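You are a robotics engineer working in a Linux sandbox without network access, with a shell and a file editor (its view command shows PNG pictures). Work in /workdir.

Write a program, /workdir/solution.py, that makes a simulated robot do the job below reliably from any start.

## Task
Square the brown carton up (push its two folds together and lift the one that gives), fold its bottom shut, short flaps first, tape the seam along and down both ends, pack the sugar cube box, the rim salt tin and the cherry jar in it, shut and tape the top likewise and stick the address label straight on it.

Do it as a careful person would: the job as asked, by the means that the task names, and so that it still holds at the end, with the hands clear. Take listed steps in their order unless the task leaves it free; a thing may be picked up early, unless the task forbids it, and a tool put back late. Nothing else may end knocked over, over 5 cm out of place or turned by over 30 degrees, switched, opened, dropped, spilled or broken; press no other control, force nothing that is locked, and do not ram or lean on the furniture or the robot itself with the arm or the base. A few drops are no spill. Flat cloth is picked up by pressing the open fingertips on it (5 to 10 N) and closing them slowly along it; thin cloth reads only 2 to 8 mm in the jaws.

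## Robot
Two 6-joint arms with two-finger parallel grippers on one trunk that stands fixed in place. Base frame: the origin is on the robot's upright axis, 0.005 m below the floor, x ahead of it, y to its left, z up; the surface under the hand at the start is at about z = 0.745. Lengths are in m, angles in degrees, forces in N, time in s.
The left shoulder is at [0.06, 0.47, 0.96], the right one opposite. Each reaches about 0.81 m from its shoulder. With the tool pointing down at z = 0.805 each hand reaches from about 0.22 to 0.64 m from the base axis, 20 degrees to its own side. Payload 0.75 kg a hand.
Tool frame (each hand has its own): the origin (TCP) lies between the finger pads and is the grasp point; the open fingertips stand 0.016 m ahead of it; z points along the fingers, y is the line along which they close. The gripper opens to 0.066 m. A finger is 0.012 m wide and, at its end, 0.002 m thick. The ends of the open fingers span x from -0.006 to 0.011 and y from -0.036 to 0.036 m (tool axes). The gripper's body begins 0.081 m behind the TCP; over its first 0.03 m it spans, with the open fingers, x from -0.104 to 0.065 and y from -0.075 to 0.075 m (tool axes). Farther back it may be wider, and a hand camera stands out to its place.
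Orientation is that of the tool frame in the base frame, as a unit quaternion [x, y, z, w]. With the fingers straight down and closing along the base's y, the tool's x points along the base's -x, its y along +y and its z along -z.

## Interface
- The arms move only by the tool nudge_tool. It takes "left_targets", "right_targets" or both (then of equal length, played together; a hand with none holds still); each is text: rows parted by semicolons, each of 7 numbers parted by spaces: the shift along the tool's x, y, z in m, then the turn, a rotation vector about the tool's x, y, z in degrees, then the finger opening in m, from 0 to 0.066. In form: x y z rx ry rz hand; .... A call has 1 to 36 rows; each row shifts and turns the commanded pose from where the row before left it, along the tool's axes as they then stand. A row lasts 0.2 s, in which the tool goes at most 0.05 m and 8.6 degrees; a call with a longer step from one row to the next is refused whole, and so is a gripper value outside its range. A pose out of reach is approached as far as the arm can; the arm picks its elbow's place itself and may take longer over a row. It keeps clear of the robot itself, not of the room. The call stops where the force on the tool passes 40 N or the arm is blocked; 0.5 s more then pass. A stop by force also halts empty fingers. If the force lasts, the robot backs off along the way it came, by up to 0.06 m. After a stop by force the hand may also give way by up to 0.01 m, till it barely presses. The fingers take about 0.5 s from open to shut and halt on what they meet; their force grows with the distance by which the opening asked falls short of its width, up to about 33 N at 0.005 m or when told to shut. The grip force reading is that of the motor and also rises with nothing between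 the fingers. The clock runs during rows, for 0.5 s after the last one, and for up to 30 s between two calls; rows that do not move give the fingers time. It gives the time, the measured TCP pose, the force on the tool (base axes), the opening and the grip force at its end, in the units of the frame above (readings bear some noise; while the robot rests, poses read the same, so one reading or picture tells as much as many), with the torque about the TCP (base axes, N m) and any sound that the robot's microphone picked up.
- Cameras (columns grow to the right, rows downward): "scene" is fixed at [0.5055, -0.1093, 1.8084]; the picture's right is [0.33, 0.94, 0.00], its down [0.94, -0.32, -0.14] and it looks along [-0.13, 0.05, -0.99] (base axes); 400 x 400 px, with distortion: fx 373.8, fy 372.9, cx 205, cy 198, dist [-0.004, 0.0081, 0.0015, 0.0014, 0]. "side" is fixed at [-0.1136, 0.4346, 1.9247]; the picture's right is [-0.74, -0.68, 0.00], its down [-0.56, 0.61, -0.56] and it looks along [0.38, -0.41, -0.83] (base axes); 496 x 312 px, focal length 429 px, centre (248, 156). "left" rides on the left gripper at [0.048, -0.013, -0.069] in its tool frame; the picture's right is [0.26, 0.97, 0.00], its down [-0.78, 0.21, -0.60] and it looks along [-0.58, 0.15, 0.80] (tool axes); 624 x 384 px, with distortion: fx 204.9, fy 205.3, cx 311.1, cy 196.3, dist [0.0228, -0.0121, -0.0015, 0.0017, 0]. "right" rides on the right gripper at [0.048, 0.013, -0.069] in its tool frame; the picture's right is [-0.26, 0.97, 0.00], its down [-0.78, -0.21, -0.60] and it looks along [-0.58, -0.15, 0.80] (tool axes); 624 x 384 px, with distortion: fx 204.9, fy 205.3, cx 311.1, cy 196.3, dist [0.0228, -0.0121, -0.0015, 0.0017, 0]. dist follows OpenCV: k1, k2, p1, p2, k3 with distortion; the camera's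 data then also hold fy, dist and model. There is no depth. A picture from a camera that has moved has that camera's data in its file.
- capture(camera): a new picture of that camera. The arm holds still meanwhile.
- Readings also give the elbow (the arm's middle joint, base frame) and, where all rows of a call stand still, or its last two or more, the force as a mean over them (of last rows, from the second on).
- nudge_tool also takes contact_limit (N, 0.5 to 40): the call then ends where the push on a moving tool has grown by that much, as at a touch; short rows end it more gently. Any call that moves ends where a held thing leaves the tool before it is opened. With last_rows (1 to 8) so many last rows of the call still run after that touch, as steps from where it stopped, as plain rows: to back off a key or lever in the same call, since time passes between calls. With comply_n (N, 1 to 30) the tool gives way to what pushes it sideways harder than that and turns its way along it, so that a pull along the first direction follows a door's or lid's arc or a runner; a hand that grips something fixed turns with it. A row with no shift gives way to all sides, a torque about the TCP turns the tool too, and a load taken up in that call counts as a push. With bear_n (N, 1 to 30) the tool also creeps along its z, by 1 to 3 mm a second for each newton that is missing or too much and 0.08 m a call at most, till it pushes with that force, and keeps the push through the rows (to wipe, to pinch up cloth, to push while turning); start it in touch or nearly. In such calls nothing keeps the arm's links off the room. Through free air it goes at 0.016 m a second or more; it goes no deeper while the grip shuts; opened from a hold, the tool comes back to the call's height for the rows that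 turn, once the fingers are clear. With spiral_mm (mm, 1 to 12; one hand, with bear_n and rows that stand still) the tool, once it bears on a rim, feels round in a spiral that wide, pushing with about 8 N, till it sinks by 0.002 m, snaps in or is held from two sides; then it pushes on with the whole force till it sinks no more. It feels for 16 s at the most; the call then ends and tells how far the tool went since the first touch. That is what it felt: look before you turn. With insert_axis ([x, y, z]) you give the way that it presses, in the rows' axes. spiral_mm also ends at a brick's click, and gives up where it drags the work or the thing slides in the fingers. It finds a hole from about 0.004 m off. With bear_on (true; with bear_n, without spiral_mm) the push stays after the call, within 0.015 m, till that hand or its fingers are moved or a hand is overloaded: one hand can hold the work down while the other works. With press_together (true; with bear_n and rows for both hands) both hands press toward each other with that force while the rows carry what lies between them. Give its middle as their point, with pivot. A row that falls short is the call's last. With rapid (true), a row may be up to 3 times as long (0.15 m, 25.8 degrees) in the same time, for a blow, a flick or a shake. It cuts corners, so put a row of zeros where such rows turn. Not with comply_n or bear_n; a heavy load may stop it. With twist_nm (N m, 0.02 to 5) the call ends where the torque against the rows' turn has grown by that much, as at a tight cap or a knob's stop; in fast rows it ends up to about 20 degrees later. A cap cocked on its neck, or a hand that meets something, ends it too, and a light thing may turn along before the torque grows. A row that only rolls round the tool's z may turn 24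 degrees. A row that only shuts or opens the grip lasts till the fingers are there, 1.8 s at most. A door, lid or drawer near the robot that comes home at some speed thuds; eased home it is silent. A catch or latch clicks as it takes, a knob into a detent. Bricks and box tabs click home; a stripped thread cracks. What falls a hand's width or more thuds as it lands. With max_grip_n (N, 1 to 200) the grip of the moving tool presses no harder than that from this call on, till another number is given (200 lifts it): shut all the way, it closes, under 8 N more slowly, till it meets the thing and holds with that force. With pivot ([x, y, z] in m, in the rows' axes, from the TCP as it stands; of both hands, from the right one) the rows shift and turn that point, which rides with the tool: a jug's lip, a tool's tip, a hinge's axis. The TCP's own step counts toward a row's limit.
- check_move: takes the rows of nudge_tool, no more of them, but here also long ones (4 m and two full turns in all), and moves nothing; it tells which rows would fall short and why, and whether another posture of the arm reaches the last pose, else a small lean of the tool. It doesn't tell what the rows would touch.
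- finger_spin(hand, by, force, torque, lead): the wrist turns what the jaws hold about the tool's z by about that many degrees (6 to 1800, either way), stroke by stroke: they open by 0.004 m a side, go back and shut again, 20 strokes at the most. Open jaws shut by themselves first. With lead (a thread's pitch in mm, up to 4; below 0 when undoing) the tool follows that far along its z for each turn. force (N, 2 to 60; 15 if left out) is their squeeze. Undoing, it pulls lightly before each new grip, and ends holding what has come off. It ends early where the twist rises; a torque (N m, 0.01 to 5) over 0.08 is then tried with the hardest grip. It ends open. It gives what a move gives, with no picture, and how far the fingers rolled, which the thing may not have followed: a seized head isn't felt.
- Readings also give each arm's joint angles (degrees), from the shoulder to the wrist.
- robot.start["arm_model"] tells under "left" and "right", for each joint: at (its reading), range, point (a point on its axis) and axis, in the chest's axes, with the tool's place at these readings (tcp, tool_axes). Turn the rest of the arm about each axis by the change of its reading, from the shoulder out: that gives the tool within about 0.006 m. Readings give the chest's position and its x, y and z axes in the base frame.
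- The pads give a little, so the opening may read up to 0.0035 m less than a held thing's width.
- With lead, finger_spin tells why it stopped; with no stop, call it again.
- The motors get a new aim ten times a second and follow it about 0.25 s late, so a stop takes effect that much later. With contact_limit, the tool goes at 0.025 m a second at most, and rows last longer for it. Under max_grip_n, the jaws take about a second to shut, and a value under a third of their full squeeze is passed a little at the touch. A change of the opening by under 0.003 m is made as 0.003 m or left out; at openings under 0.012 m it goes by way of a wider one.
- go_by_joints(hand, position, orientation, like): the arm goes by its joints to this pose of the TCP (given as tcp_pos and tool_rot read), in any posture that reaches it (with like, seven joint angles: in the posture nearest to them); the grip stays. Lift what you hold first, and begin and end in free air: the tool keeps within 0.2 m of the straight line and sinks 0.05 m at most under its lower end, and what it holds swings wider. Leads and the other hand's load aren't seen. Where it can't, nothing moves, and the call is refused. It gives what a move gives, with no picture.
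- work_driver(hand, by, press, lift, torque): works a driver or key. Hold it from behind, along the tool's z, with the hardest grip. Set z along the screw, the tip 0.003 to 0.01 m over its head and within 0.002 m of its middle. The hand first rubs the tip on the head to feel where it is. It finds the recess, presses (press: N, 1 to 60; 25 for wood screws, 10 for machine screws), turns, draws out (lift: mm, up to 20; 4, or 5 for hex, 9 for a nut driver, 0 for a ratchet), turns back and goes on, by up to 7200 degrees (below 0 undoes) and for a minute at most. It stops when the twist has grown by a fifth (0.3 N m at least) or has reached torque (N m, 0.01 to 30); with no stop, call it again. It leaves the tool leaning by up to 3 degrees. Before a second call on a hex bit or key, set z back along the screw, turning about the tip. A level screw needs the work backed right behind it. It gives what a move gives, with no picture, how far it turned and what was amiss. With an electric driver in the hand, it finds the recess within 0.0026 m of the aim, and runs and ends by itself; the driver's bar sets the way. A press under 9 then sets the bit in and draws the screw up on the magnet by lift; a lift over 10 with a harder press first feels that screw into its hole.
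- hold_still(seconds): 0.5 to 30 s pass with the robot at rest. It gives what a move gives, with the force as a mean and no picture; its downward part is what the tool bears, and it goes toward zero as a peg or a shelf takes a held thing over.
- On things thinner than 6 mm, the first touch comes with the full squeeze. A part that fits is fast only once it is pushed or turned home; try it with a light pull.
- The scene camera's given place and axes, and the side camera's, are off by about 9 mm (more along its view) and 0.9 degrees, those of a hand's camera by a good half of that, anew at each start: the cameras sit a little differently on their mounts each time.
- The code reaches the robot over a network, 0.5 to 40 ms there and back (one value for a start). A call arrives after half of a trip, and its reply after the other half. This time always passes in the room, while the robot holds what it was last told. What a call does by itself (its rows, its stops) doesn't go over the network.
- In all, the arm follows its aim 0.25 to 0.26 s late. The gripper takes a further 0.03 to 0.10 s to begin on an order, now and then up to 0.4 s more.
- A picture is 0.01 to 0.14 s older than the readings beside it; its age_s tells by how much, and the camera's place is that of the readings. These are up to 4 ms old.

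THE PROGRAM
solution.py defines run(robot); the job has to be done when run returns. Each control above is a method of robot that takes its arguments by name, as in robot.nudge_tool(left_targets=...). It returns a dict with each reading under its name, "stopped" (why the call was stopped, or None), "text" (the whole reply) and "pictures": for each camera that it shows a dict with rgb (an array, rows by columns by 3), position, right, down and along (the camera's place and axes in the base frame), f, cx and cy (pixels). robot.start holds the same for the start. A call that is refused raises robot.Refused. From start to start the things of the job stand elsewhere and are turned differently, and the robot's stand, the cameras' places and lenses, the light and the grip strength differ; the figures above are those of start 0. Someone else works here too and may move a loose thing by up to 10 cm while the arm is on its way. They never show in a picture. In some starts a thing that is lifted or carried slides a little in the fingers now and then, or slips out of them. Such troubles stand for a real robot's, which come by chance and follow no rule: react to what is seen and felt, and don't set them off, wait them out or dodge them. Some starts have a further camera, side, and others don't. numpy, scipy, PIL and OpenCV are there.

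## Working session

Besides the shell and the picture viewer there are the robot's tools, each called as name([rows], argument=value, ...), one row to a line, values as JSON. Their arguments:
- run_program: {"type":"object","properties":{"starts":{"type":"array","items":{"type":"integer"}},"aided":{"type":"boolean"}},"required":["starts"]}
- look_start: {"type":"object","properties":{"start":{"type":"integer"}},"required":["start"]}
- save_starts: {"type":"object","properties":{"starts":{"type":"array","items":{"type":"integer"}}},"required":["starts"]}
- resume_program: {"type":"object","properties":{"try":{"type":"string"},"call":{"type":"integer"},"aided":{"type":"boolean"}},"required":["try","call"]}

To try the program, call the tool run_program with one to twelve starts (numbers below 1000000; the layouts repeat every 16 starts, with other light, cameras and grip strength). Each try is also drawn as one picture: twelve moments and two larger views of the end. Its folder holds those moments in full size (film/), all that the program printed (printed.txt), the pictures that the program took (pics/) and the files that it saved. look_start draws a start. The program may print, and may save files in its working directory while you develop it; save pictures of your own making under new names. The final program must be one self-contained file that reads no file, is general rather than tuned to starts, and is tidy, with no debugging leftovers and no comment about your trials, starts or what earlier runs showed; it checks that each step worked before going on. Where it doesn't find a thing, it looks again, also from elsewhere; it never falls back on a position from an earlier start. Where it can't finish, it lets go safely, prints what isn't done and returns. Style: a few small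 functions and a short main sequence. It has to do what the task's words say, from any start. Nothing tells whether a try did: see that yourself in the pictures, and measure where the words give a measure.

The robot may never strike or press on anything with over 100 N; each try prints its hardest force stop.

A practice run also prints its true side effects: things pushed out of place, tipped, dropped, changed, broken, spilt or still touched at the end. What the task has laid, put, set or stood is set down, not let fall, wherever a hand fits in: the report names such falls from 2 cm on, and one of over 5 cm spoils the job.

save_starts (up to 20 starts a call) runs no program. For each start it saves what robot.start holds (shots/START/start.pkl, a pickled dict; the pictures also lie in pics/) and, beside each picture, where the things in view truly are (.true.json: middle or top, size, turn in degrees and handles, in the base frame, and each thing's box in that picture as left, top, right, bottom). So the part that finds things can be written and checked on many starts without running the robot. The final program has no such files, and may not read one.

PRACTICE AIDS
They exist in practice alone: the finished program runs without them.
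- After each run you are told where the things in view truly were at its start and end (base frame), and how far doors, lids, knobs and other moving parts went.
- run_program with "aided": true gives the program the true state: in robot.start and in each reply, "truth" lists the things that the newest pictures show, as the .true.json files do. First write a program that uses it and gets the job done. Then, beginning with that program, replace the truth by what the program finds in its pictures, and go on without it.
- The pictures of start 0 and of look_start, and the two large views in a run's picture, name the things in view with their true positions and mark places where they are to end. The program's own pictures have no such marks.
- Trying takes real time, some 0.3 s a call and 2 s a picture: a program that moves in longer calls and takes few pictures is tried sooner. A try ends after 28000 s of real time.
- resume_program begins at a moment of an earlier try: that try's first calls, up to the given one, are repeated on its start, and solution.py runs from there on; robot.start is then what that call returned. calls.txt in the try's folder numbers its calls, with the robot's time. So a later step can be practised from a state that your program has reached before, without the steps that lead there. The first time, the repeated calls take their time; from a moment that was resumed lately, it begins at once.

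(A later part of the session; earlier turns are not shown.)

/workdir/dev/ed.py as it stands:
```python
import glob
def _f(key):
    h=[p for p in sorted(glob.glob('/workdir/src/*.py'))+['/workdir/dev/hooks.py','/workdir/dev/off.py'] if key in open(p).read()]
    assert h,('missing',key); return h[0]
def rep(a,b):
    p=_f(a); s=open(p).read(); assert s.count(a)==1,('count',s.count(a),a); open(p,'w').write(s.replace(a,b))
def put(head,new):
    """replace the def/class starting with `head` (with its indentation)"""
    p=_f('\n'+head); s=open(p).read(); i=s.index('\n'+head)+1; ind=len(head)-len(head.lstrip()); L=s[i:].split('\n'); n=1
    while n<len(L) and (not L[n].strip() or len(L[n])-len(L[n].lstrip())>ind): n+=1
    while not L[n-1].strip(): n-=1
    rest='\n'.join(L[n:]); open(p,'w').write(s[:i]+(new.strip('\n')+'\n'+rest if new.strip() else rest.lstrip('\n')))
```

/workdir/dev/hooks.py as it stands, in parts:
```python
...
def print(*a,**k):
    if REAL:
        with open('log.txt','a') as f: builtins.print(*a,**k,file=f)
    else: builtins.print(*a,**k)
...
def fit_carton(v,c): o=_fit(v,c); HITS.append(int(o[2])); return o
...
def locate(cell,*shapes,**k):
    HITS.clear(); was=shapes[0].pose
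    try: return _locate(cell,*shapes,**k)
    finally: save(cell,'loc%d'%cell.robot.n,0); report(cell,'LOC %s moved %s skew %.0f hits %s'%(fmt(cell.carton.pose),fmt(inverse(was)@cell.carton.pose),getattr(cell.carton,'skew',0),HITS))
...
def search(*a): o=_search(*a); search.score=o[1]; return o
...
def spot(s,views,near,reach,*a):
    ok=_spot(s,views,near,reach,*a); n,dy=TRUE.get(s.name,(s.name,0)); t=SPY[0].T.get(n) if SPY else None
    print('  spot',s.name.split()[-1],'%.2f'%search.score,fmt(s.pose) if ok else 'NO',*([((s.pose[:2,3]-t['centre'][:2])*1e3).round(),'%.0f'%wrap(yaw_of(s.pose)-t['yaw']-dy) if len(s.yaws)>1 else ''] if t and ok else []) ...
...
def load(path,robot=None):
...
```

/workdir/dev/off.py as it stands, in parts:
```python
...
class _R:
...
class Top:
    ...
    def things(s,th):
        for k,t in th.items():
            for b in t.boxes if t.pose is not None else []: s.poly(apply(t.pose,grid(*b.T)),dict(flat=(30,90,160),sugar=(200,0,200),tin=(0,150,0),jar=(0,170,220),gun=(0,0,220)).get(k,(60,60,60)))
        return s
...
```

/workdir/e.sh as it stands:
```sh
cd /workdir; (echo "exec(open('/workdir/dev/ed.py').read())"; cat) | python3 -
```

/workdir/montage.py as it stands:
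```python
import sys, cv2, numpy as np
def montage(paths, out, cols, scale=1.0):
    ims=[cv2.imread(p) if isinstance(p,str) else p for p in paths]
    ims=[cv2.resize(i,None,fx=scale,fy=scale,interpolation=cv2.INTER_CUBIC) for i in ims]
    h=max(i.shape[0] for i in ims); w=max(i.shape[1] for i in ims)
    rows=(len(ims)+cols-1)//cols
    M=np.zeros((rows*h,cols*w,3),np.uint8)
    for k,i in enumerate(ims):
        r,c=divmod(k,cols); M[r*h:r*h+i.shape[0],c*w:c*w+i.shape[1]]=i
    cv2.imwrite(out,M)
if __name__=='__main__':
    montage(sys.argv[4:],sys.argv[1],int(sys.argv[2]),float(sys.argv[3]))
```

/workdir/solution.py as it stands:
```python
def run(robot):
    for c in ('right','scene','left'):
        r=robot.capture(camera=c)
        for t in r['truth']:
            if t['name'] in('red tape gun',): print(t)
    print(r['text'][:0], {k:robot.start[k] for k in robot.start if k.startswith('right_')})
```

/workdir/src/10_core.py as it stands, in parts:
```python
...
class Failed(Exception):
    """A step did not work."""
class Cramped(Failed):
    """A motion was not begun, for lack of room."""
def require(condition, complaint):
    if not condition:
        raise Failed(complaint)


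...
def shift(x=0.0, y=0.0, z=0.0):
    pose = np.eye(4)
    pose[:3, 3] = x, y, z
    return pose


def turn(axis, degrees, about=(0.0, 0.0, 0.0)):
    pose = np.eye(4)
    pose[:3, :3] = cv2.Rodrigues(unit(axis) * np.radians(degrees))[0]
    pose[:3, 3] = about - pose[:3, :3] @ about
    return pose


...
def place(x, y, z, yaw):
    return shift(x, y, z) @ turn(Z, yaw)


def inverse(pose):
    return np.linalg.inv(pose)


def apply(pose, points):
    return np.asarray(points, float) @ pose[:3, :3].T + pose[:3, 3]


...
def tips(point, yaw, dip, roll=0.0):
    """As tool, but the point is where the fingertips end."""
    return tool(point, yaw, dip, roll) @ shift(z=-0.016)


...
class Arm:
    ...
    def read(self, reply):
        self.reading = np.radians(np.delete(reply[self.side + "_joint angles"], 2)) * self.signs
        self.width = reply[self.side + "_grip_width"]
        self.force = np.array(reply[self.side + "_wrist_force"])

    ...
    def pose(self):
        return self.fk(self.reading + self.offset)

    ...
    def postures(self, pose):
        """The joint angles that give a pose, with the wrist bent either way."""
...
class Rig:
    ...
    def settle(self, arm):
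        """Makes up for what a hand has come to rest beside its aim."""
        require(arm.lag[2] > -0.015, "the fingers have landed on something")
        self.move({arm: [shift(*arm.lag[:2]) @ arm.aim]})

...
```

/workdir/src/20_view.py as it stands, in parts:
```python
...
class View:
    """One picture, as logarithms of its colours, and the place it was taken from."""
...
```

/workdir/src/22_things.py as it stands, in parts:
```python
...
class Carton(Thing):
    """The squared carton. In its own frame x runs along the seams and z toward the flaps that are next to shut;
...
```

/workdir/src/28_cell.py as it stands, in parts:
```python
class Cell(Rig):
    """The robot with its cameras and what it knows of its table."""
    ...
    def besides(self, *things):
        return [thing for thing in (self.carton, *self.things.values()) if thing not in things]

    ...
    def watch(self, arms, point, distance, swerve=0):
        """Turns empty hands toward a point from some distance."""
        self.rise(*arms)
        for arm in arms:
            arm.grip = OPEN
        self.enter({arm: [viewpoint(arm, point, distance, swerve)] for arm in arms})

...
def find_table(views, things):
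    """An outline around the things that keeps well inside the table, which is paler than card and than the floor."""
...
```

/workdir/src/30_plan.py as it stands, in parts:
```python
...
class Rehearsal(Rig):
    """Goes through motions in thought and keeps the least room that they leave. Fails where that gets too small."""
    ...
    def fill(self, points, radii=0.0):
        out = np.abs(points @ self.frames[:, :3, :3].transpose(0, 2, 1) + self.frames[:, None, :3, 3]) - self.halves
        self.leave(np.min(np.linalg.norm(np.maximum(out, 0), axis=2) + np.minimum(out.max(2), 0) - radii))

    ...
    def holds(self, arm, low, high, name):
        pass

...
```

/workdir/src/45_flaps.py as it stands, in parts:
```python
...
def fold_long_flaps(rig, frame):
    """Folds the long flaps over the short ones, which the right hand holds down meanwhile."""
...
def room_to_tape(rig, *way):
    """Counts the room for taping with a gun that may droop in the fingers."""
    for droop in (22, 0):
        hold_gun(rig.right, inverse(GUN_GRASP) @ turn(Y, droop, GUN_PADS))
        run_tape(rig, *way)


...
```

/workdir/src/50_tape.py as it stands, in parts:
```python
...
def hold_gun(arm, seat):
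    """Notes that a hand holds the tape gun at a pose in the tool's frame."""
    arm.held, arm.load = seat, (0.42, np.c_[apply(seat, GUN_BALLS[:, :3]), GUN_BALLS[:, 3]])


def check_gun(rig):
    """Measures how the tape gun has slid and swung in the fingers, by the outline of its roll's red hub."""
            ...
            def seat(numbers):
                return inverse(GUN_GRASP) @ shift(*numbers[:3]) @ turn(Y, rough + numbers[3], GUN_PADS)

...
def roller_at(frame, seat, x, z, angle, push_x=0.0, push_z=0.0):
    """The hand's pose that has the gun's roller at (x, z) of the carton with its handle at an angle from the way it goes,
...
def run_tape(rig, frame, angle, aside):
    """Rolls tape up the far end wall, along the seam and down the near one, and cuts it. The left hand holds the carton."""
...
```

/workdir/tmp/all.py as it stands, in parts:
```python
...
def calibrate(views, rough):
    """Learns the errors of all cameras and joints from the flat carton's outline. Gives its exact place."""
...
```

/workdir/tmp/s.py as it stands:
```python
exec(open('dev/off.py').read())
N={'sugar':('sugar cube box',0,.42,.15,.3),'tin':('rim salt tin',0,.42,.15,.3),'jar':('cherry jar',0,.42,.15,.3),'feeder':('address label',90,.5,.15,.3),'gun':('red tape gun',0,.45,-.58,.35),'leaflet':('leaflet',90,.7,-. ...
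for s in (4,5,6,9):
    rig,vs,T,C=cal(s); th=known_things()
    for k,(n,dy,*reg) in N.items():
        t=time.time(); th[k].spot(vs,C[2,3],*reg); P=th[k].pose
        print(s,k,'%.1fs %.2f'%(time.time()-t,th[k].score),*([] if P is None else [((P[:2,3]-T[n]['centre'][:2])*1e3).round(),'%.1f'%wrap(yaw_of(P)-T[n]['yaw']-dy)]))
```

```bash
cd /workdir && cat > dev/cl.py <<'E'
exec(open('/workdir/dev/off.py').read())
import json
from PIL import Image
def clean(run):
    """cell calibrated from a clean run's pictures; returns cell, view(n)"""
    k=int(run.split('start')[1]); c=Cell(_R(k)); cams={m.name:m for m in c.cameras.values()}; seats={n:m.seat.copy() for n,m in cams.items()}
    def view(n,r=run,flip=0):
        f=glob.glob('/workdir/runs/%s/pics/%03d_*.png'%(r,n))[0]; name=f.split('_')[-1][:-4]; m=cams[name]; rgb=np.array(Image.open(f).convert('RGB')); v=View(m,rgb); v.rgb=rgb
        if m.arm:
            d=json.load(open(f[:-3]+'json')); P=shift(*d['position']); P[:3,:3]=Rotation.from_matrix(np.column_stack([d['right'],d['down'],d['along']])).as_matrix()
            off=m.arm.offset; m.arm.offset=np.zeros(6); lo,hi=JOINT_LOW.copy(),JOINT_HIGH.copy(); JOINT_LOW[:]-=.1; JOINT_HIGH[:]+=.1
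            qs=m.arm.postures(P@inverse(seats[name])); JOINT_LOW[:],JOINT_HIGH[:]=lo,hi; m.arm.offset=off; v.reading=qs[min(flip,len(qs)-1)]; v.settle()
        return v
    ns=sorted(int(os.path.basename(f)[:-4].split('_')[0]) for f in glob.glob('/workdir/runs/%s/pics/*.png'%run))
    vs=[view(n) for n in ns if n][:18]; flat=c.carton
    flat.spot(vs,np.array([.38,-.16,.74]),.24); flat.pose=calibrate(vs,flat.pose); c.survey=vs
    return c,view
def things_of(c):
    for name,t in c.things.items():
        x,y={"gun":(0.45,-0.58),"leaflet":(0.7,-0.25)}.get(name,(0.45,0.18)); t.spot(c.survey,np.array([x,y,c.carton.pose[2,3]]),.32)
    c.table,c.gun_home=find_table(c.survey,c.besides()),c.things['gun'].pose
E
cat > tmp/a.py <<'E'
exec(open('dev/cl.py').read())
c,view=clean('129_start244')
for n,r in ((311,'129_start244'),(316,'129_start244'),(322,'130_start244')):
    v=view(n,r); c.right.reading=v.reading; c.right.width=.021; c.look=lambda *a:[v]
    try:
        check_gun(c); S=GUN_GRASP@c.right.held; print(n,(apply(S,GUN_PADS)*1e3).round(),'%.1f'%np.degrees(np.arcsin(S[2,0])), 'roller',(apply(S,ROLLER[:3,3])*1e3).round())
    except Failed as e: print(n,e)
E
python3 tmp/a.py; grep -h "gun  believed" runs/120_start*/log.txt | cut -c1-150 | head -50
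```

```text
  spot carton 0.86 (0.417 -0.124 1);311 [-42.   0.  -6.] -21.9 roller [121. -51. -64.]
316 [-38.  -0.  -7.] -12.2 roller [132. -51. -37.]
322 [-30.  -0.  -3.] 9.4 roller [140. -51.  32.]
#352 gun  believed [ 4. -0. 19.] -19.0 true [ 2. -4. 23.] in -0.9 out -18.9 w 21.8
#359 gun  believed [ 4. -0. 19.] -19.1 true [ 1. -1. 25.] in -0.8 out -19.4 w 21.8
#713 gun  believed [ 4. -0. 19.] -18.8 true [ 2. -4. 22.] in -0.8 out -18.5 w 21.8
#720 gun  believed [ 4. -0. 20.] -18.8 true [ 0. -1. 24.] in -0.9 out -19.5 w 21.8
#244 gun  believed [ 3. -0. 30.] 1.0 true [-3. -2. 29.] in -0.6 out 0.7 w 21.6
#250 gun  believed [ 3. -0. 30.] 1.1 true [ 4. -2. 35.] in -0.8 out 0.7 w 21.6
#584 gun  believed [ 5. -0. 30.] 0.6 true [-1. -2. 28.] in -0.9 out 0.0 w 21.6
#590 gun  believed [ 5. -0. 30.] 0.7 true [ 7. -2. 34.] in -0.5 out 0.1 w 21.6
#229 gun  believed [ 4. -0. 31.] 0.2 true [-6. -5. 31.] in -0.5 out -0.3 w 21.6
#235 gun  believed [ 4. -0. 31.] -0.2 true [ 3. -3. 38.] in -0.6 out -0.8 w 21.6
#574 gun  believed [-1. -0. 31.] 0.9 true [-11.  -4.  32.] in -0.3 out 0.5 w 21.6
#581 gun  believed [-1. -0. 31.] 0.6 true [-2. -5. 40.] in -0.9 out 0.1 w 21.6
#241 gun  believed [ 7. -0. 11.] -21.7 true [ 0. -6. 11.] in -1.1 out -21.8 w 21.9
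#247 gun  believed [ 7. -0. 12.] -21.7 true [10. -2. 15.] in -0.5 out -21.4 w 21.9
#592 gun  believed [ 8.  0. 12.] -21.2 true [ 1. -6. 11.] in -1.2 out -21.4 w 21.9
#598 gun  believed [ 8. -0. 12.] -21.2 true [12. -2. 15.] in -0.7 out -20.9 w 21.9
#270 gun  believed [ 2. -0. 25.] -11.1 true [ 7.  1. 26.] in -0.2 out -11.3 w 21.6
#276 gun  believed [ 2. -0. 25.] -11.1 true [-2. -4. 20.] in -1.0 out -11.8 w 21.6
#616 gun  believed [ 0. -0. 30.] 0.8 true [ 5.  2. 32.] in 0.5 out 0.6 w 21.6
#622 gun  believed [-0. -0. 31.] 0.4 true [-1. -3. 26.] in -0.5 out 0.2 w 21.6
#269 gun  believed [ 3. -0. 17.] -20.0 true [ 0.  1. 14.] in -0.6 out -20.5 w 21.7
#275 gun  believed [ 3.  0. 12.] -21.6 true [ 6. -4. 13.] in -1.2 out -22.0 w 21.7
#659 gun  believed [ 2. -0. 13.] -21.3 true [-0.  1. 10.] in -0.6 out -21.9 w 21.7
#674 gun  believed [ 2.  0. 13.] -21.2 true [ 5. -4. 15.] in -1.3 out -21.4 w 21.7
#307 gun  believed [ 4. -0. 30.] -0.2 true [ 6. -5. 32.] in -0.8 out -0.1 w 21.7
#313 gun  believed [ 4. -0. 30.] -1.1 true [ 0. -0. 29.] in -1.1 out -1.8 w 21.7
#764 gun  believed [ 3. -0. 25.] -15.8 true [ 6. -4. 25.] in -1.0 out -16.7 w 21.9
#770 gun  believed [ 3. -0. 23.] -17.8 true [-1. -0. 23.] in -1.3 out -18.4 w 21.8
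#398 gun  believed [ 6. -0. 21.] -15.2 true [10. -1. 24.] in -0.6 out -16.3 w 21.9
#405 gun  believed [ 6. -0. 19.] -18.4 true [ 1.  2. 20.] in -0.2 out -18.7 w 21.8
#687 gun  believed [ 5. -0. 31.] 0.2 true [10. -1. 33.] in -0.5 out -0.4 w 21.8
#693 gun  believed [ 5. -0. 31.] -0.0 true [ 1.  2. 29.] in -0.1 out -0.8 w 21.8
#266 gun  believed [ 3. -0. 28.] 0.2 true [ 6. -2. 25.] in -0.7 out -0.8 w 21.7
#272 gun  believed [ 2. -0. 15.] -20.8 true [ 5.  0. 11.] in -0.9 out -21.1 w 21.7
#653 gun  believed [ 2. -0. 27.] -0.8 true [ 6. -1. 24.] in -0.2 out -2.0 w 21.7
#659 gun  believed [ 2.  0. 15.] -21.0 true [ 3. -0. 12.] in -0.8 out -21.0 w 21.7
#284 gun  believed [ 2. -0. 26.] -0.9 true [ 2. -3. 26.] in -0.3 out -0.9 w 21.7
#290 gun  believed [ 1. -0. 26.] -1.3 true [ 1.  0. 26.] in -0.2 out -0.9 w 21.7
#608 gun  believed [ 1. -0. 30.] -0.2 true [ 2. -3. 30.] in -0.5 out -0.6 w 21.7
#614 gun  believed [ 1. -0. 29.] -0.4 true [ 1. -1. 29.] in -0.4 out -0.8 w 21.7
#281 gun  believed [ 1. -0. 29.] -0.4 true [ 8. -3. 28.] in -0.9 out -0.1 w 21.7
#287 gun  believed [ 1. -0. 28.] -0.8 true [ 2. -3. 21.] in -1.5 out -0.8 w 21.7
#621 gun  believed [ 2. -0. 19.] -19.5 true [-1. -8. 17.] in -1.6 out -19.7 w 21.6
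#628 gun  believed [ 2. -0. 19.] -19.3 true [ 5.  4. 22.] in -0.8 out -19.7 w 21.6
#1020 gun  believed [ 4. -0. 18.] -19.7 true [ 1. -8. 14.] in -1.6 out -20.3 w 21.6
#1027 gun  believed [ 4. -0. 18.] -19.7 true [ 6.  5. 21.] in -0.8 out -19.9 w 21.6
```

```bash
cd /workdir && grep -H "gun  believed" runs/1[12]*_start*/log.txt | python3 -c "
import sys,re,numpy as np
R=[]
for l in sys.stdin:
    m=re.search(r'runs/(\S+)/log.*#(\d+) gun  believed \[(.*?)\] (\S+) true',l); c=list(map(float,m[3].split())); a=np.radians(float(m[4]))
    R.append((c[0]-(-33+33*np.cos(a)-7*np.sin(a)),c[2]-(22+33*np.sin(a)+7*np.cos(a)),np.degrees(a),m[1],m[2]))
A=np.array([r[:3] for r in R]); print(len(A),np.percentile(A,[0,2,10,50,90,98,100],axis=0).round(1).T)
for r in sorted(R,key=lambda r:r[1])[:10]: print('%.0f %.0f %.0f %s %s'%r)
"
```

```text
220 [[ -4.2  -3.3  -1.2   3.    7.    8.7  10.4]
 [ -7.9  -4.6  -2.5   0.7   3.4   4.5   5.5]
 [-22.7 -22.2 -21.   -0.7   0.7   1.1   1.3]]
9 -8 -22 117_start210 238
7 -5 -22 120_start227 241
-2 -5 0 115_start37 412
9 -5 -21 114_start31 652
8 -5 -21 120_start227 592
8 -5 -21 120_start227 598
3 -4 -22 120_start229 275
7 -4 -22 120_start227 247
3 -4 0 115_start37 422
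-1 -4 -22 117_start216 270
```

```bash
cd /workdir && sh e.sh <<'E'
rep('''            fits.append((hits, seat(numbers * (1, 0, 1, 1))))
        hits, seat = max(fits, key=lambda fit: fit[0])
        require(hits > 14, "the tape gun has slipped in the fingers")''','''            fits.append((hits, np.hypot(numbers[0] / 2, numbers[2]), seat(numbers * (1, 0, 1, 1))))
        hits, slid, seat = max(fits, key=lambda fit: fit[0])
        require(hits > 14 and slid < 0.012, "the tape gun has slipped in the fingers")''')
E
cat > tmp/a.py <<'E'
exec(open('dev/cl.py').read())
for k in (246,249):
    c,view=clean('129_start%d'%k); things_of(c); c.survey=None
    W=dict(flat=c.carton.pose,**{n:t.pose for n,t in c.things.items()})
    pickle.dump((W,c.table,[(a.offset,a.shoulder) for a in c.arms]),open('tmp/w%d.pkl'%k,'wb'))
    print(); print([np.degrees(a.offset).round(1) for a in c.arms],c.carton.pose[2,3],[a.shoulder for a in c.arms])
E
python3 tmp/a.py; tail -c 2500 runs/129_start246/printed.txt
```

```text
  spot carton 0.76 (0.332 -0.108 -7);  spot box 0.87 (0.272 0.154 -134);  spot tin 0.64 (0.366 0.333 0);  spot jar 0.84 (0.360 0.087 0);  spot feeder 0.86 (0.496 0.126 -23);  spot gun 0.74 (0.298 -0.582 19);  spot leaflet 0.76 (0.636 -0.217 -3);
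[array([ 0.3,  0.3, -0.1, -0.7,  0.7,  0.5]), array([-1.1,  0.2,  0.1,  2.9,  0.5, -4. ])] 0.7439359465389648 [array([0.06, 0.47, 0.96]), array([ 0.06, -0.47,  0.96])]
  spot carton 0.81 (0.322 -0.189 0);  spot box 0.92 (0.400 0.030 -36);  spot tin 0.86 (0.373 0.241 0);  spot jar 0.85 (0.399 0.153 0);  spot feeder 0.87 (0.539 0.049 -1);  spot gun 0.88 (0.368 -0.636 -11);  spot leaflet 0.79 (0.747 -0.269 -3);
[array([-1.5,  0.3, -0.1,  3.9, -0.6, -5.3]), array([-0.1, -0.5,  0.7,  0.6, -0.7, -0.6])] 0.747246113842718 [array([0.06, 0.47, 0.96]), array([ 0.06, -0.47,  0.96])]
Stopped because the carton does not slide. Not done: fold the top shut, tape the top, stick the label on, put the tape gun back.
```

View /workdir/runs/129_start246/film.png

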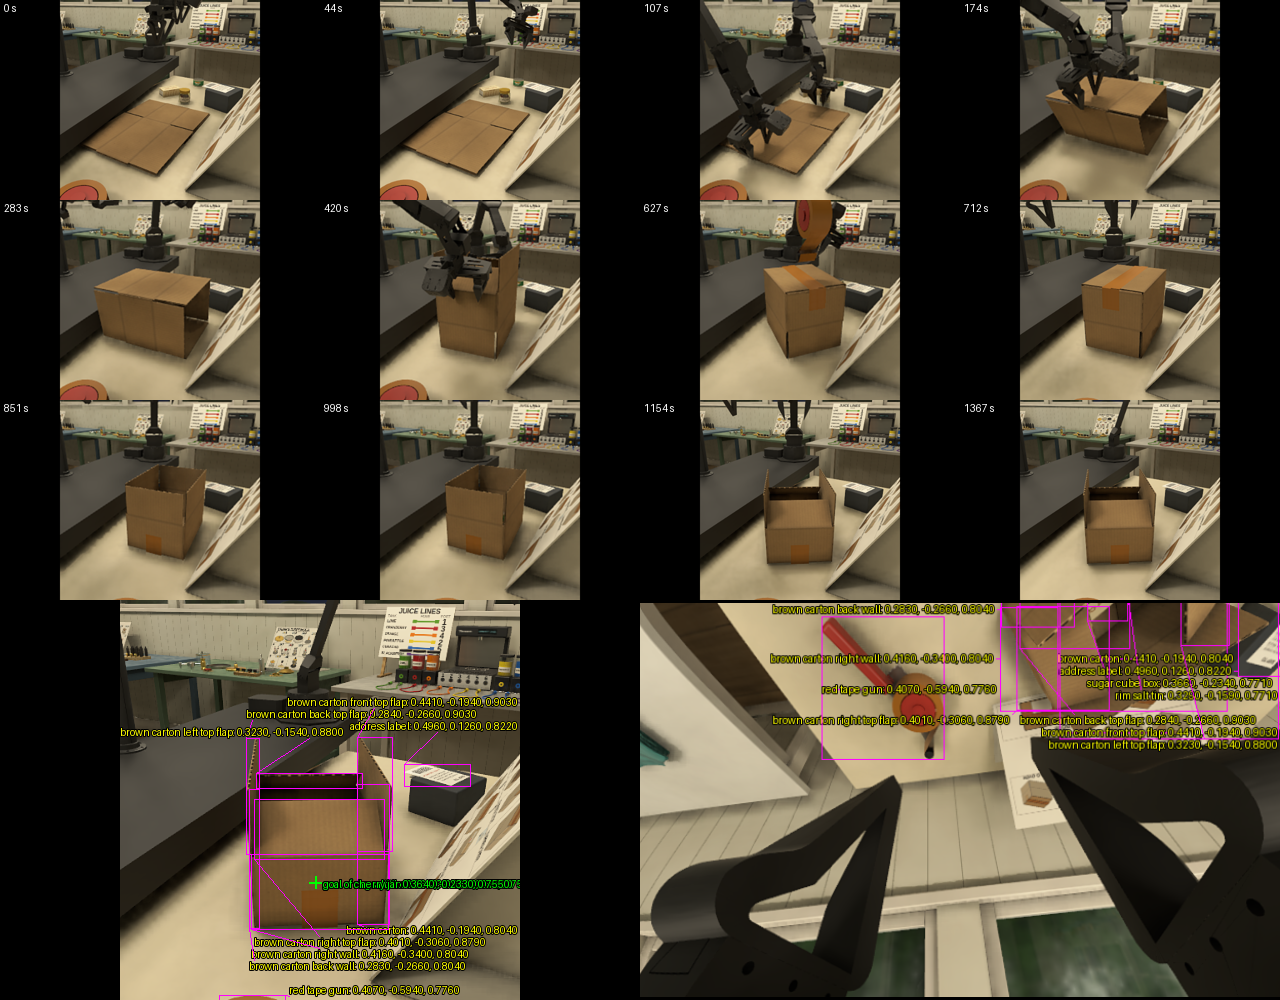

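```bash
cd /workdir && cat >> dev/cl.py <<'E'
def world(k,dz=0):
    W,table,arms=pickle.load(open('/workdir/tmp/w%d.pkl'%k,'rb')); c=Dry(_R(k)); c.carton.pose=W['flat']; c.table=table
    for n,t in c.things.items(): t.pose=W[n]
    for a,(o,s) in zip(c.arms,arms): a.offset=o; a.shoulder=s-dz*Z
    c.gun_home=W['gun']; return c
def room(c,motion,option,things):
    r=Rehearsal(c,things,-.02)
    try: motion(r,*option); return '%3d'%round(r.room*1e3)
    except Failed as e: return '  x' if 'room' in str(e) else '  r'
E
cat > tmp/a.py <<'E'
exec(open('dev/cl.py').read())
c=world(246,.005); z=c.carton.pose[2,3]
for n in SLOTS: del c.things[n]
c.things['gun'].pose=place(.407,-.594,z,19)
c.carton=K=Carton(place(.364,-.233,z,-64),0,SHUT,UNFOLDED); c.watch(c.arms,apply(K.pose,.06*Z),.37); th=c.besides(K)
def one(rig,frame,droop,*way):
    fold_long_flaps(rig,frame); hold_gun(rig.right, inverse(GUN_GRASP) @ turn(Y, droop, GUN_PADS)); run_tape(rig,frame,*way)
for x,y,yaw in ((.364,-.233,-64),(.36,-.23,-64),(.36,-.205,-64),(.36,-.255,-64),(.38,-.23,-64),(.38,-.255,-70),(.36,-.23,-70),(.38,-.23,-76),(.36,-.255,-58)):
    F=K.at(place(x,y,z,yaw)).frame; print(x,y,yaw,'fold',why(c,fold_long_flaps,[F],th))
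    for droop in (22,0):
        for ang in (118,106,98): print('    ',droop,ang,why(c,one,[F,droop,ang,15],th).replace('the right arm does not reach=-1000','REACH'))
E
python3 tmp/a.py
```

```text
0.364 -0.233 -64 fold 
     22 118 joint=0
     22 106 joint=0
     22 98 joint=0
     0 118 joint=0 base/r15=6
     0 106 joint=0 base/r15=6
     0 98 joint=0 base/r15=6
0.36 -0.23 -64 fold 
     22 118 joint=2
     22 106 joint=2
     22 98 joint=2
     0 118 base/r15=6
     0 106 base/r15=6
     0 98 base/r15=6
0.36 -0.205 -64 fold 
     22 118 REACH
     22 106 REACH
     22 98 REACH
     0 118 base/r15=6
     0 106 base/r15=6
     0 98 base/r15=6
0.36 -0.255 -64 fold 
     22 118 the left arm does not reach=-1000
     22 106 the left arm does not reach=-1000
     22 98 the left arm does not reach=-1000
     0 118 the left arm does not reach=-1000
     0 106 the left arm does not reach=-1000
     0 98 the left arm does not reach=-1000
0.38 -0.23 -64 fold 
     22 118 the left arm does not reach=-1000
     22 106 the left arm does not reach=-1000
     22 98 the left arm does not reach=-1000
     0 118 the left arm does not reach=-1000
     0 106 the left arm does not reach=-1000
     0 98 the left arm does not reach=-1000
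0.38 -0.255 -70 fold the left arm does not reach=-1000
     22 118 the left arm does not reach=-1000
     22 106 the left arm does not reach=-1000
     22 98 the left arm does not reach=-1000
     0 118 the left arm does not reach=-1000
     0 106 the left arm does not reach=-1000
     0 98 the left arm does not reach=-1000
0.36 -0.23 -70 fold 
     22 118 REACH
     22 106 REACH
     22 98 REACH
     0 118 the left arm does not reach=-1000
     0 106 the left arm does not reach=-1000
     0 98 the left arm does not reach=-1000
0.38 -0.23 -76 fold the left arm does not reach=-1000
     22 118 the left arm does not reach=-1000
     22 106 the left arm does not reach=-1000
     22 98 the left arm does not reach=-1000
     0 118 the left arm does not reach=-1000
     0 106 the left arm does not reach=-1000
     0 98 the left arm does not reach=-1000
0.36 -0.255 -58 fold base/r15=-7
     22 118 base/r15=-7
     22 106 base/r15=-7
     22 98 base/r15=-7
     0 118 base/r15=-7
     0 106 base/r15=-7
     0 98 base/r15=-7
```

```bash
cd /workdir && cat > tmp/b.py <<'E'
exec(open('tmp/a.py').read().split('for x,y,yaw')[0])
lo,hi=JOINT_LOW.copy(),JOINT_HIGH.copy()
for x,y,yaw in ((.364,-.233,-64),(.36,-.205,-64),(.36,-.18,-60),(.36,-.23,-70)):
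  F=K.at(place(x,y,z,yaw)).frame; low=max(0.015, ROBOT_BASE[1][2] - 0.031 - F[2, 3]); angle=106
  for droop in (22,):
    seat=inverse(GUN_GRASP) @ turn(Y, droop, GUN_PADS); print(x,y,yaw,droop)
    JOINT_LOW[:]=lo-.6; JOINT_HIGH[:]=hi+.6
    for st in [(0.16, 0.12, 100),(ON_WALL, 0.012, angle, -4.5),(0.06, ON_TOP, 80, 0, -6),(-0.122, ON_TOP, 80, 0, -6),(-0.13, ON_TOP, 45), (-0.141, 0.064, 25),(-ON_WALL, low, 22, 4.5),(-0.15, 0, 65), (-0.165, -0.015, 75),(-.24,-.015,75),(-.24,.045,75),(-0.17, 0.11, 75)]:
        qs=c.right.postures(roller_at(F,seat,*st)); print('  ',fmt(st),*[np.degrees(q-c.right.offset).round().astype(int) for q in qs])
E
python3 tmp/b.py
```

```text
0.364 -0.233 -64 22
   [0.16 0.12 100] [ -6  -8  97  24  67 -31] [  -6   -8   97 -156  -68  149]
   [0.137 0.012 106 -4.5] [-11   2 112  46  63 -55] [ -11    2  112 -134  -64  125]
   [0.06 0.0705 80 0 -6] [ 38 -16 115 -22  49  20] [  38  -16  115  158  -50 -160]
   [-0.122 0.0705 80 0 -6] [ 68  -1  99 -35  63  52] [  68   -1   99  145  -64 -128]
   [-0.13 0.0705 45] [ 86  33  63 -55  98  47] [  86   33   63  125  -99 -133]
   [-0.141 0.064 25] [ 90  60  31 -70 113  30] [  90   60   31  110 -115 -150]
   [-0.137 0.015 22 4.5] [ 90  67  34 -74 114  35] [  90   67   34  106 -115 -145]
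   [-0.15 0 65] [ 80  18  88 -46  74  61] [  80   18   88  134  -75 -119]
   [-0.165 -0.015 75] [ 76  12  97 -42  62  64] [  76   12   97  138  -63 -116]
   [-0.24 -0.015 75] [ 82  23  81 -41  70  66] [  82   23   81  139  -71 -114]
   [-0.24 0.045 75] [ 82  21  72 -39  78  59] [  82   21   72  141  -79 -121]
   [-0.17 0.11 75] [ 76  10  76 -38  81  50] [  76   10   76  142  -82 -130]
0.36 -0.205 -64 22
   [0.16 0.12 100] [ -1  -9  98  22  65 -26] [  -1   -9   98 -158  -66  154]
   [0.137 0.012 106 -4.5] [ -7   1 114  46  59 -53] [  -7    1  114 -134  -60  127]
   [0.06 0.0705 80 0 -6] [ 43 -13 112 -25  51  26] [  43  -13  112  155  -52 -154]
   [-0.122 0.0705 80 0 -6] [ 70   4  93 -35  65  53] [  70    4   93  145  -67 -127]
   [-0.13 0.0705 45] [ 86  40  50 -56 102  43] [  86   40   50  124 -103 -137]
   [-0.141 0.064 25]
   [-0.137 0.015 22 4.5]
   [-0.15 0 65] [ 81  23  80 -45  76  60] [  81   23   80  135  -78 -120]
   [-0.165 -0.015 75] [ 77  17  90 -42  65  64] [  77   17   90  138  -66 -116]
   [-0.24 -0.015 75] [ 83  28  72 -40  73  64] [  83   28   72  140  -74 -116]
   [-0.24 0.045 75] [ 83  27  62 -39  82  58] [  83   27   62  141  -83 -122]
   [-0.17 0.11 75] [ 78  15  68 -38  84  50] [  78   15   68  142  -85 -130]
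0.36 -0.18 -60 22
   [0.16 0.12 100] [  4  -6  94  22  65 -26] [   4   -6   94 -158  -66  154]
   [0.137 0.012 106 -4.5] [ -2   4 110  46  59 -51] [  -2    4  110 -134  -60  129]
   [0.06 0.0705 80 0 -6] [ 45 -10 109 -24  50  24] [  45  -10  109  156  -51 -156]
   [-0.122 0.0705 80 0 -6] [ 72   6  90 -35  65  51] [  72    6   90  145  -66 -129]
   [-0.13 0.0705 45] [ 88  41  47 -56 101  41] [  88   41   47  124 -102 -139]
   [-0.141 0.064 25]
   [-0.137 0.015 22 4.5]
   [-0.15 0 65] [ 83  25  78 -45  76  58] [  83   25   78  135  -77 -122]
   [-0.165 -0.015 75] [ 79  18  88 -41  64  62] [  79   18   88  139  -65 -118]
   [-0.24 -0.015 75] [ 85  30  69 -40  73  62] [  85   30   69  140  -74 -118]
   [-0.24 0.045 75] [ 85  29  59 -39  81  55] [  85   29   59  141  -83 -125]
   [-0.17 0.11 75] [ 79  17  66 -37  83  48] [  79   17   66  143  -84 -132]
0.36 -0.23 -70 22
   [0.16 0.12 100] [ -6 -14 103  22  64 -26] [  -6  -14  103 -158  -65  154]
   [0.137 0.012 106 -4.5] [-13  -4 120  47  58 -53] [ -13   -4  120 -133  -60  127]
   [0.06 0.0705 80 0 -6] [ 41 -16 115 -27  53  31] [  41  -16  115  153  -54 -149]
   [-0.122 0.0705 80 0 -6] [ 68   3  94 -36  68  57] [  68    3   94  144  -69 -123]
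   [-0.13 0.0705 45] [ 83  41  48 -56 105  44] [  83   41   48  124 -106 -136]
   [-0.141 0.064 25]
   [-0.137 0.015 22 4.5]
   [-0.15 0 65] [ 78  24  80 -45  79  63] [  78   24   80  135  -80 -117]
   [-0.165 -0.015 75] [ 75  17  90 -42  67  67] [  75   17   90  138  -68 -113]
   [-0.24 -0.015 75] [ 80  29  71 -40  75  67] [  80   29   71  140  -76 -113]
   [-0.24 0.045 75] [ 80  28  61 -39  84  60] [  80   28   61  141  -85 -120]
   [-0.17 0.11 75] [ 75  15  69 -38  86  53] [  75   15   69  142  -87 -127]
```

```bash
cd /workdir && sh e.sh <<'E'
rep('''    left.grip, beside = 0.0, frame @ tips([-0.03, 0.066, 0.06], -35, 32, -30)
''','''    holds = [frame @ tips([x, 0.066, 0.06], -35, 32, -30) for x in (-0.03, -0.05, -0.07)]
    left.grip, beside = 0.0, next((hold for hold in holds if left.postures(hold @ shift(z=0.006))), holds[-1])
''')
rep('''            cell.locate(carton)
    raise Failed("the carton does not slide")''','''            cell.locate(carton)
        elif least < 0:
            return carton
    raise Cramped("the carton does not slide to where there is room")''')
E
cat > tmp/b.py <<'E'
exec(open('tmp/a.py').read().split('for x,y,yaw')[0])
def close(rig, carton):
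    rig.fill(apply(carton.pose, carton.points))
    fold_long_flaps(rig, carton.frame)
    for stray in (np.eye(4), place(0.004, 0.012, 0, 4)):
        room_to_tape(rig, carton.frame @ stray, 106, 15)
for x in (.34,.36,.38,.40):
    print(x,' |'.join(' '.join(room(c,close,[K.at(place(x,y,z,yaw))],th) for y in (-.18,-.205,-.23,-.255,-.28)) for yaw in (-56,-60,-64,-68,-72)))
E
python3 tmp/b.py; ls runs/129_start249/pics | grep png | tr '\n' ' ' | sed 's/.png//g; s/_left/l/g; s/_right/r/g; s/_scene/s/g' | cut -c250-; sed -n 325,420p runs/129_start249/calls.txt | awk '{printf "%s:%s%s ",$1,int($2),substr($4,1,1)}'
```

```text
0.34   x   x   x   x   r |  x   x   x   x   x |  r   r  -5  -5  -5 |  r   r   r   6   r |  r   r   r   r   r
0.36   r -14 -14 -14 -14 |  r   r   0   0   0 |  r   r   2   6   r |  r   r   r   5   r |  r   r   r   r   r
0.38   r  -6  -6   6   5 |  r   r   6   6   r |  r   r   1   6   r |  r   r   r   r   r |  r   r   r   r   r
0.4   r   x   x -10   r |  r   r  -4  -4   r |  r   r   r   r   r |  r   r   r   r   r |  r   r   r   r   r
4r 307r 313r 319r 358l 359r 360s 387l 388r 389s 416l 417r 418s 433r 434l 435s 478r 479l 480s 512l 513r 514s 546l 547r 548s 581l 582r 583s 617l 618r 619s 662r 663l 664s 696l 697r 698s 731l 732r 733s 765l 766r 767s 802l 803r 804s 848r 849l 850s 885l 886r 887s 920l 921r 922s 957l 958r 959s 992l 993r 994s 
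325:619n 326:620n 327:621n 328:621n 329:622n 330:624n 331:627n 332:629n 333:631n 334:633n 335:636g 336:640n 337:641n 338:642h 339:642c 340:642c 341:642c 342:644n 343:650n 344:655n 345:658n 346:659n 347:660n 348:661n 349:662n 350:663n 351:664n 352:665n 353:666n 354:667n 355:668n 356:669n 357:676n 358:681n 359:683n 360:686n 361:688n 362:691g 363:697n 364:699n 365:700h 366:700c 367:700c 368:700c 369:701n 370:702n 371:703n 372:706n 373:707n 374:708n 375:709n 376:714n 377:715n 378:716n 379:718n 380:722n 381:723n 382:724h 383:724c 384:724c 385:724c 386:729n 387:734n 388:740n 389:743n 390:744n 391:745n 392:746n 393:747n 394:748n 395:749n 396:750n 397:751n 398:752n 399:752n 400:753n 401:754n 402:755n 403:756n 404:758n 405:759n 406:759n 407:760n 408:761n 409:762n 410:763n 411:764n 412:765n 413:767n 414:769n 415:770n 416:771n 417:773n 418:776n 419:781n 420:781n 
```

```bash
cd /workdir && P=runs/129_start249/pics; python3 montage.py tmp/m.png 3 0.75 $P/387_left.png $P/388_right.png $P/389_scene.png $P/416_left.png $P/417_right.png $P/418_scene.png $P/479_left.png $P/478_right.png $P/480_scene.png
```

```text
(no output)
```

View /workdir/tmp/m.png

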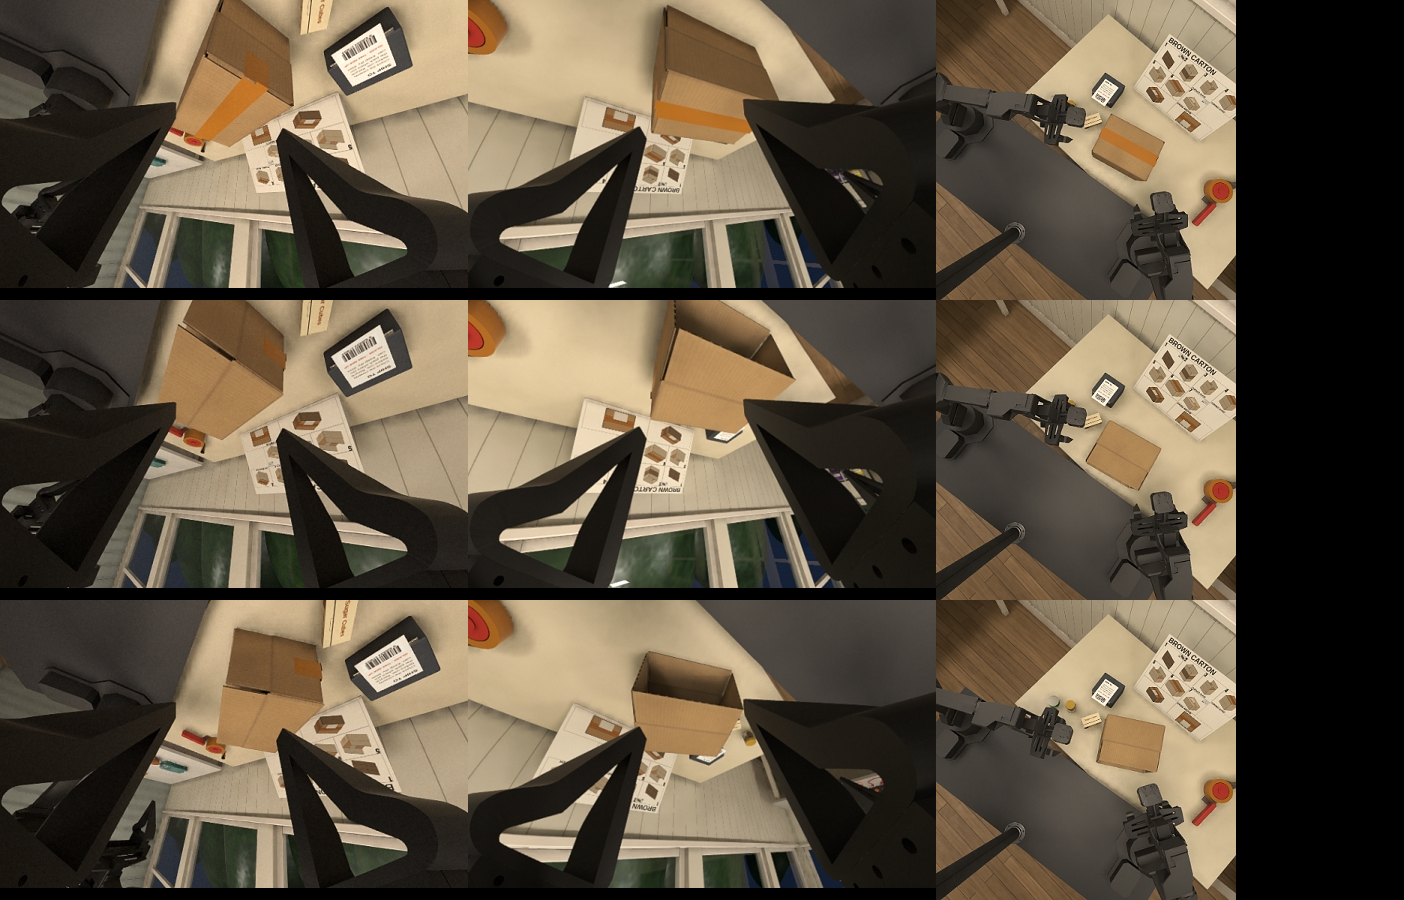

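```bash
cd /workdir && cat > tmp/a.py <<'E'
exec(open('dev/cl.py').read())
c0,view=clean('129_start249'); c=world(249); z=c.carton.pose[2,3]
K=Carton(place(.38,-.18,z,-82),0,UNFOLDED,SHUT); K.pose,K.skew,h=fit_carton([view(n) for n in (387,388,389)],K); print(fmt(K),K.skew,h)
c.carton=K; c.watch(c.arms,apply(K.pose,.06*Z),.37)
ways=[(K, Carton(K.pose, 180 * side, *K.ends), (0.006 * side, -0.036), 0.02, aside) for aside in (0, -0.04) for side in (1, -1)]
for w in ways: print(w[1].roll,w[4],why(c,roll_over,w,c.besides(K)))
for ns in ((416,417,418),(478,479,480),(512,513,514)):
  vs=[view(n) for n in ns]
  for roll in (0,90,-90):
    p,s,h=fit_carton(vs,Carton(K.pose,roll,*K.ends)); print(ns[0],roll,fmt(p),'%.0f'%s,h)
E
python3 tmp/a.py; grep -h -A3 "plan roll_over" runs/120_start*/log.txt | grep -v "^--" | cut -c1-170 | head -48
```

```text
  spot carton 0.81 (0.322 -0.189 0);carton(0.360 -0.181 -84) -2.1906842824128203 228
180 0 
-180 0 base/box=-2 box/r15=7
180 -0.04 
-180 -0.04 base/box=-2 box/r15=7
416 0 (0.317 -0.180 -86) -1 145
416 90 (0.285 -0.185 -85) 3 202
416 -90 (0.368 -0.178 -85) -3 202
478 0 (0.376 -0.183 -67) -1 175
478 90 (0.348 -0.197 -67) 1 215
478 -90 (0.425 -0.165 -67) -1 215
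512 0 (0.400 -0.157 -66) -2 172
512 90 (0.372 -0.170 -66) 1 210
512 -90 (0.449 -0.137 -66) -1 209
 ?turn_it_over 0s [(0.382 -0.204 -84)] room 15; plan roll_over 0s room 15 [carton(0.382 -0.204 -84) carton(0.382 -0.204 -84) [0.006 -0.036] 0.02 0]
  #431 nudge_tool None left hand out of reach, approached as far as the arm can: row 13 (row 13: the arm can't take that pose from this posture; short by 0.004 m and 4.0 
#447 felt roll -0 th 92 l[-128.    8.  -42.] f22 r[123.  -4. -39. 123.  19. -39.] f18 lag 7
#450 felt roll 0 th 92 l[-129.    9.  -42.] f16 r[123.  -3. -39. 122.  19. -39.] f17 lag 9
 ?turn_it_over 0s [(0.361 -0.181 -83)] room 10; plan roll_over 0s room 10 [carton(0.361 -0.181 -83) carton(0.361 -0.181 -83) [0.006 -0.036] 0.02 -0.04]
#337 felt roll -0 th 92 l[-126.   11.  -33.] f24 r[124.   1. -34. 124.  23. -34.] f17 lag 6
#339 felt roll 0 th 92 l[-126.   11.  -33.] f16 r[124.   0. -34. 123.  22. -34.] f17 lag 6
#342 carried roll 175 th 92 l[-126.    5.  -30.] f16 r[123.  -6. -23. 122.  16. -21.] f12 lag 5
 ?turn_it_over 0s [(0.377 -0.182 -84)] room 15; plan roll_over 0s room 15 [carton(0.377 -0.182 -84) carton(0.377 -0.182 -84) [0.006 -0.036] 0.02 0]
#323 felt roll -0 th 92 l[-127.   19.  -32.] f25 r[124.   6. -34. 124.  28. -34.] f21 lag 9
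#325 felt roll 0 th 92 l[-127.   19.  -32.] f17 r[124.   6. -34. 124.  27. -34.] f17 lag 9
#328 carried roll -180 th 92 l[-126.   -1.  -27.] f22 r[124.  -8. -38. 123.  14. -38.] f14 lag 8
 ?turn_it_over 0s [(0.404 -0.179 -92)] room 11; plan roll_over 0s room 11 [carton(0.404 -0.179 -92) carton(0.404 -0.179 -92) [0.006 -0.036] 0.02 0]
#333 felt roll -0 th 92 l[-128.   13.  -30.] f24 r[123.   1. -28. 123.  23. -28.] f12 lag 7
#335 felt roll 0 th 92 l[-128.   13.  -29.] f20 r[123.   0. -28. 123.  23. -28.] f15 lag 7
#338 carried roll -180 th 92 l[-127.    4.  -31.] f20 r[122.  -9. -42. 122.  13. -42.] f13 lag 6
 ?turn_it_over 0s [(0.383 -0.157 -83)] room 15; plan roll_over 0s room 15 [carton(0.383 -0.157 -83) carton(0.383 -0.157 -83) [-0.006 -0.036] 0.02 0]
#364 felt roll 0 th 91 l[-121.   -5.  -40.] f23 r[128. -18. -35. 128.   4. -35.] f17 lag 7
#366 felt roll -0 th 91 l[-121.   -6.  -40.] f15 r[128. -18. -35. 128.   4. -35.] f15 lag 6
#369 carried roll 180 th 91 l[-120.   -5.  -32.] f17 r[128. -13. -37. 127.   9. -37.] f13 lag 6
 ?turn_it_over 0s [(0.383 -0.206 -84)] room 15; plan roll_over 0s room 15 [carton(0.383 -0.206 -84) carton(0.383 -0.206 -84) [0.006 -0.036] 0.02 0]
#362 felt roll 0 th 92 l[-125.   13.  -31.] f26 r[126.   3. -30. 126.  25. -30.] f20 lag 6
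#364 felt roll 0 th 92 l[-125.   14.  -29.] f19 r[125.   3. -30. 125.  25. -30.] f19 lag 6
#367 carried roll -178 th 92 l[-125.    6.  -28.] f19 r[124.  -4. -38. 124.  18. -38.] f12 lag 5
 ?turn_it_over 0s [(0.378 -0.182 -92)] room 11; plan roll_over 0s room 11 [carton(0.378 -0.182 -92) carton(0.378 -0.182 -92) [-0.006 -0.036] 0.02 0]
#431 felt roll -0 th 92 l[-124.   -6.  -37.] f25 r[125. -19. -37. 125.   3. -37.] f16 lag 6
#433 felt roll -0 th 92 l[-124.   -6.  -37.] f18 r[124. -20. -38. 124.   2. -38.] f16 lag 6
#436 carried roll -180 th 92 l[-124.  -13.  -40.] f18 r[124. -15. -35. 123.   7. -34.] f16 lag 5
 ?turn_it_over 0s [(0.359 -0.184 -84)] room 7; plan roll_over 0s room 7 [carton(0.359 -0.184 -84) carton(0.359 -0.184 -84) [0.006 -0.036] 0.02 0]
#497 felt roll 0 th 92 l[-123.    8.  -36.] f27 r[124.  -8. -37. 124.  15. -37.] f19 lag 7
#500 felt roll -0 th 92 l[-124.    7.  -36.] f19 r[123.  -8. -37. 124.  15. -37.] f15 lag 9
#503 carried roll -180 th 92 l[-123.   16.  -29.] f23 r[123.   0. -35. 122.  23. -35.] f16 lag 7
 ?turn_it_over 0s [(0.381 -0.155 -84)] room 10; plan roll_over 0s room 10 [carton(0.381 -0.155 -84) carton(0.381 -0.155 -84) [-0.006 -0.036] 0.02 0]
#356 felt roll 0 th 92 l[-124.   -4.  -31.] f23 r[126. -17. -32. 126.   4. -32.] f16 lag 6
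#358 felt roll -0 th 92 l[-125.   -4.  -32.] f15 r[126. -18. -32. 126.   4. -32.] f17 lag 7
#361 carried roll -176 th 92 l[-124.  -10.  -30.] f16 r[126. -15. -31. 125.   7. -33.] f11 lag 6
 ?turn_it_over 0s [(0.379 -0.155 -91)] room 10; plan roll_over 0s room 10 [carton(0.379 -0.155 -91) carton(0.379 -0.155 -91) [-0.006 -0.036] 0.02 0]
#379 felt roll 0 th 92 l[-126.   -4.  -33.] f25 r[125. -18. -35. 125.   4. -35.] f12 lag 9
#381 felt roll 0 th 92 l[-126.   -4.  -33.] f17 r[125. -17. -35. 125.   4. -35.] f17 lag 9
#384 carried roll -180 th 92 l[-125.   -9.  -29.] f20 r[125. -18. -37. 124.   3. -37.] f16 lag 8
 ?turn_it_over 0s [(0.408 -0.201 -84)] room 6; plan roll_over 0s room 6 [carton(0.408 -0.201 -84) carton(0.408 -0.201 -84) [0.006 -0.036] 0.02 -0.04]
#371 felt roll -0 th 92 l[-122.    8.  -35.] f25 r[129. -10. -34. 129.  12. -34.] f20 lag 7
#373 felt roll -0 th 92 l[-122.    8.  -34.] f17 r[128. -10. -35. 128.  12. -35.] f19 lag 7
#376 carried roll 91 th 92 l[-122.    2.  -33.] f20 r[128.  -2. -39. 127.  -2. -17.] f13 lag 6
 ?turn_it_over 1s [(0.417 -0.156 -92)] room 7; plan roll_over 0s room 7 [carton(0.417 -0.156 -92) carton(0.417 -0.156 -92) [0.006 -0.036] 0.02 0]
#723 felt roll -0 th 92 l[-126.    6.  -27.] f21 r[121.  -2. -34. 120.  20. -34.] f11 lag 10
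#725 felt roll 0 th 92 l[-126.    6.  -26.] f20 r[120.  -2. -34. 120.  20. -34.] f13 lag 10
#728 carried roll 180 th 92 l[-126.   12.  -33.] f20 r[119.   1. -39. 119.  23. -39.] f14 lag 9
```

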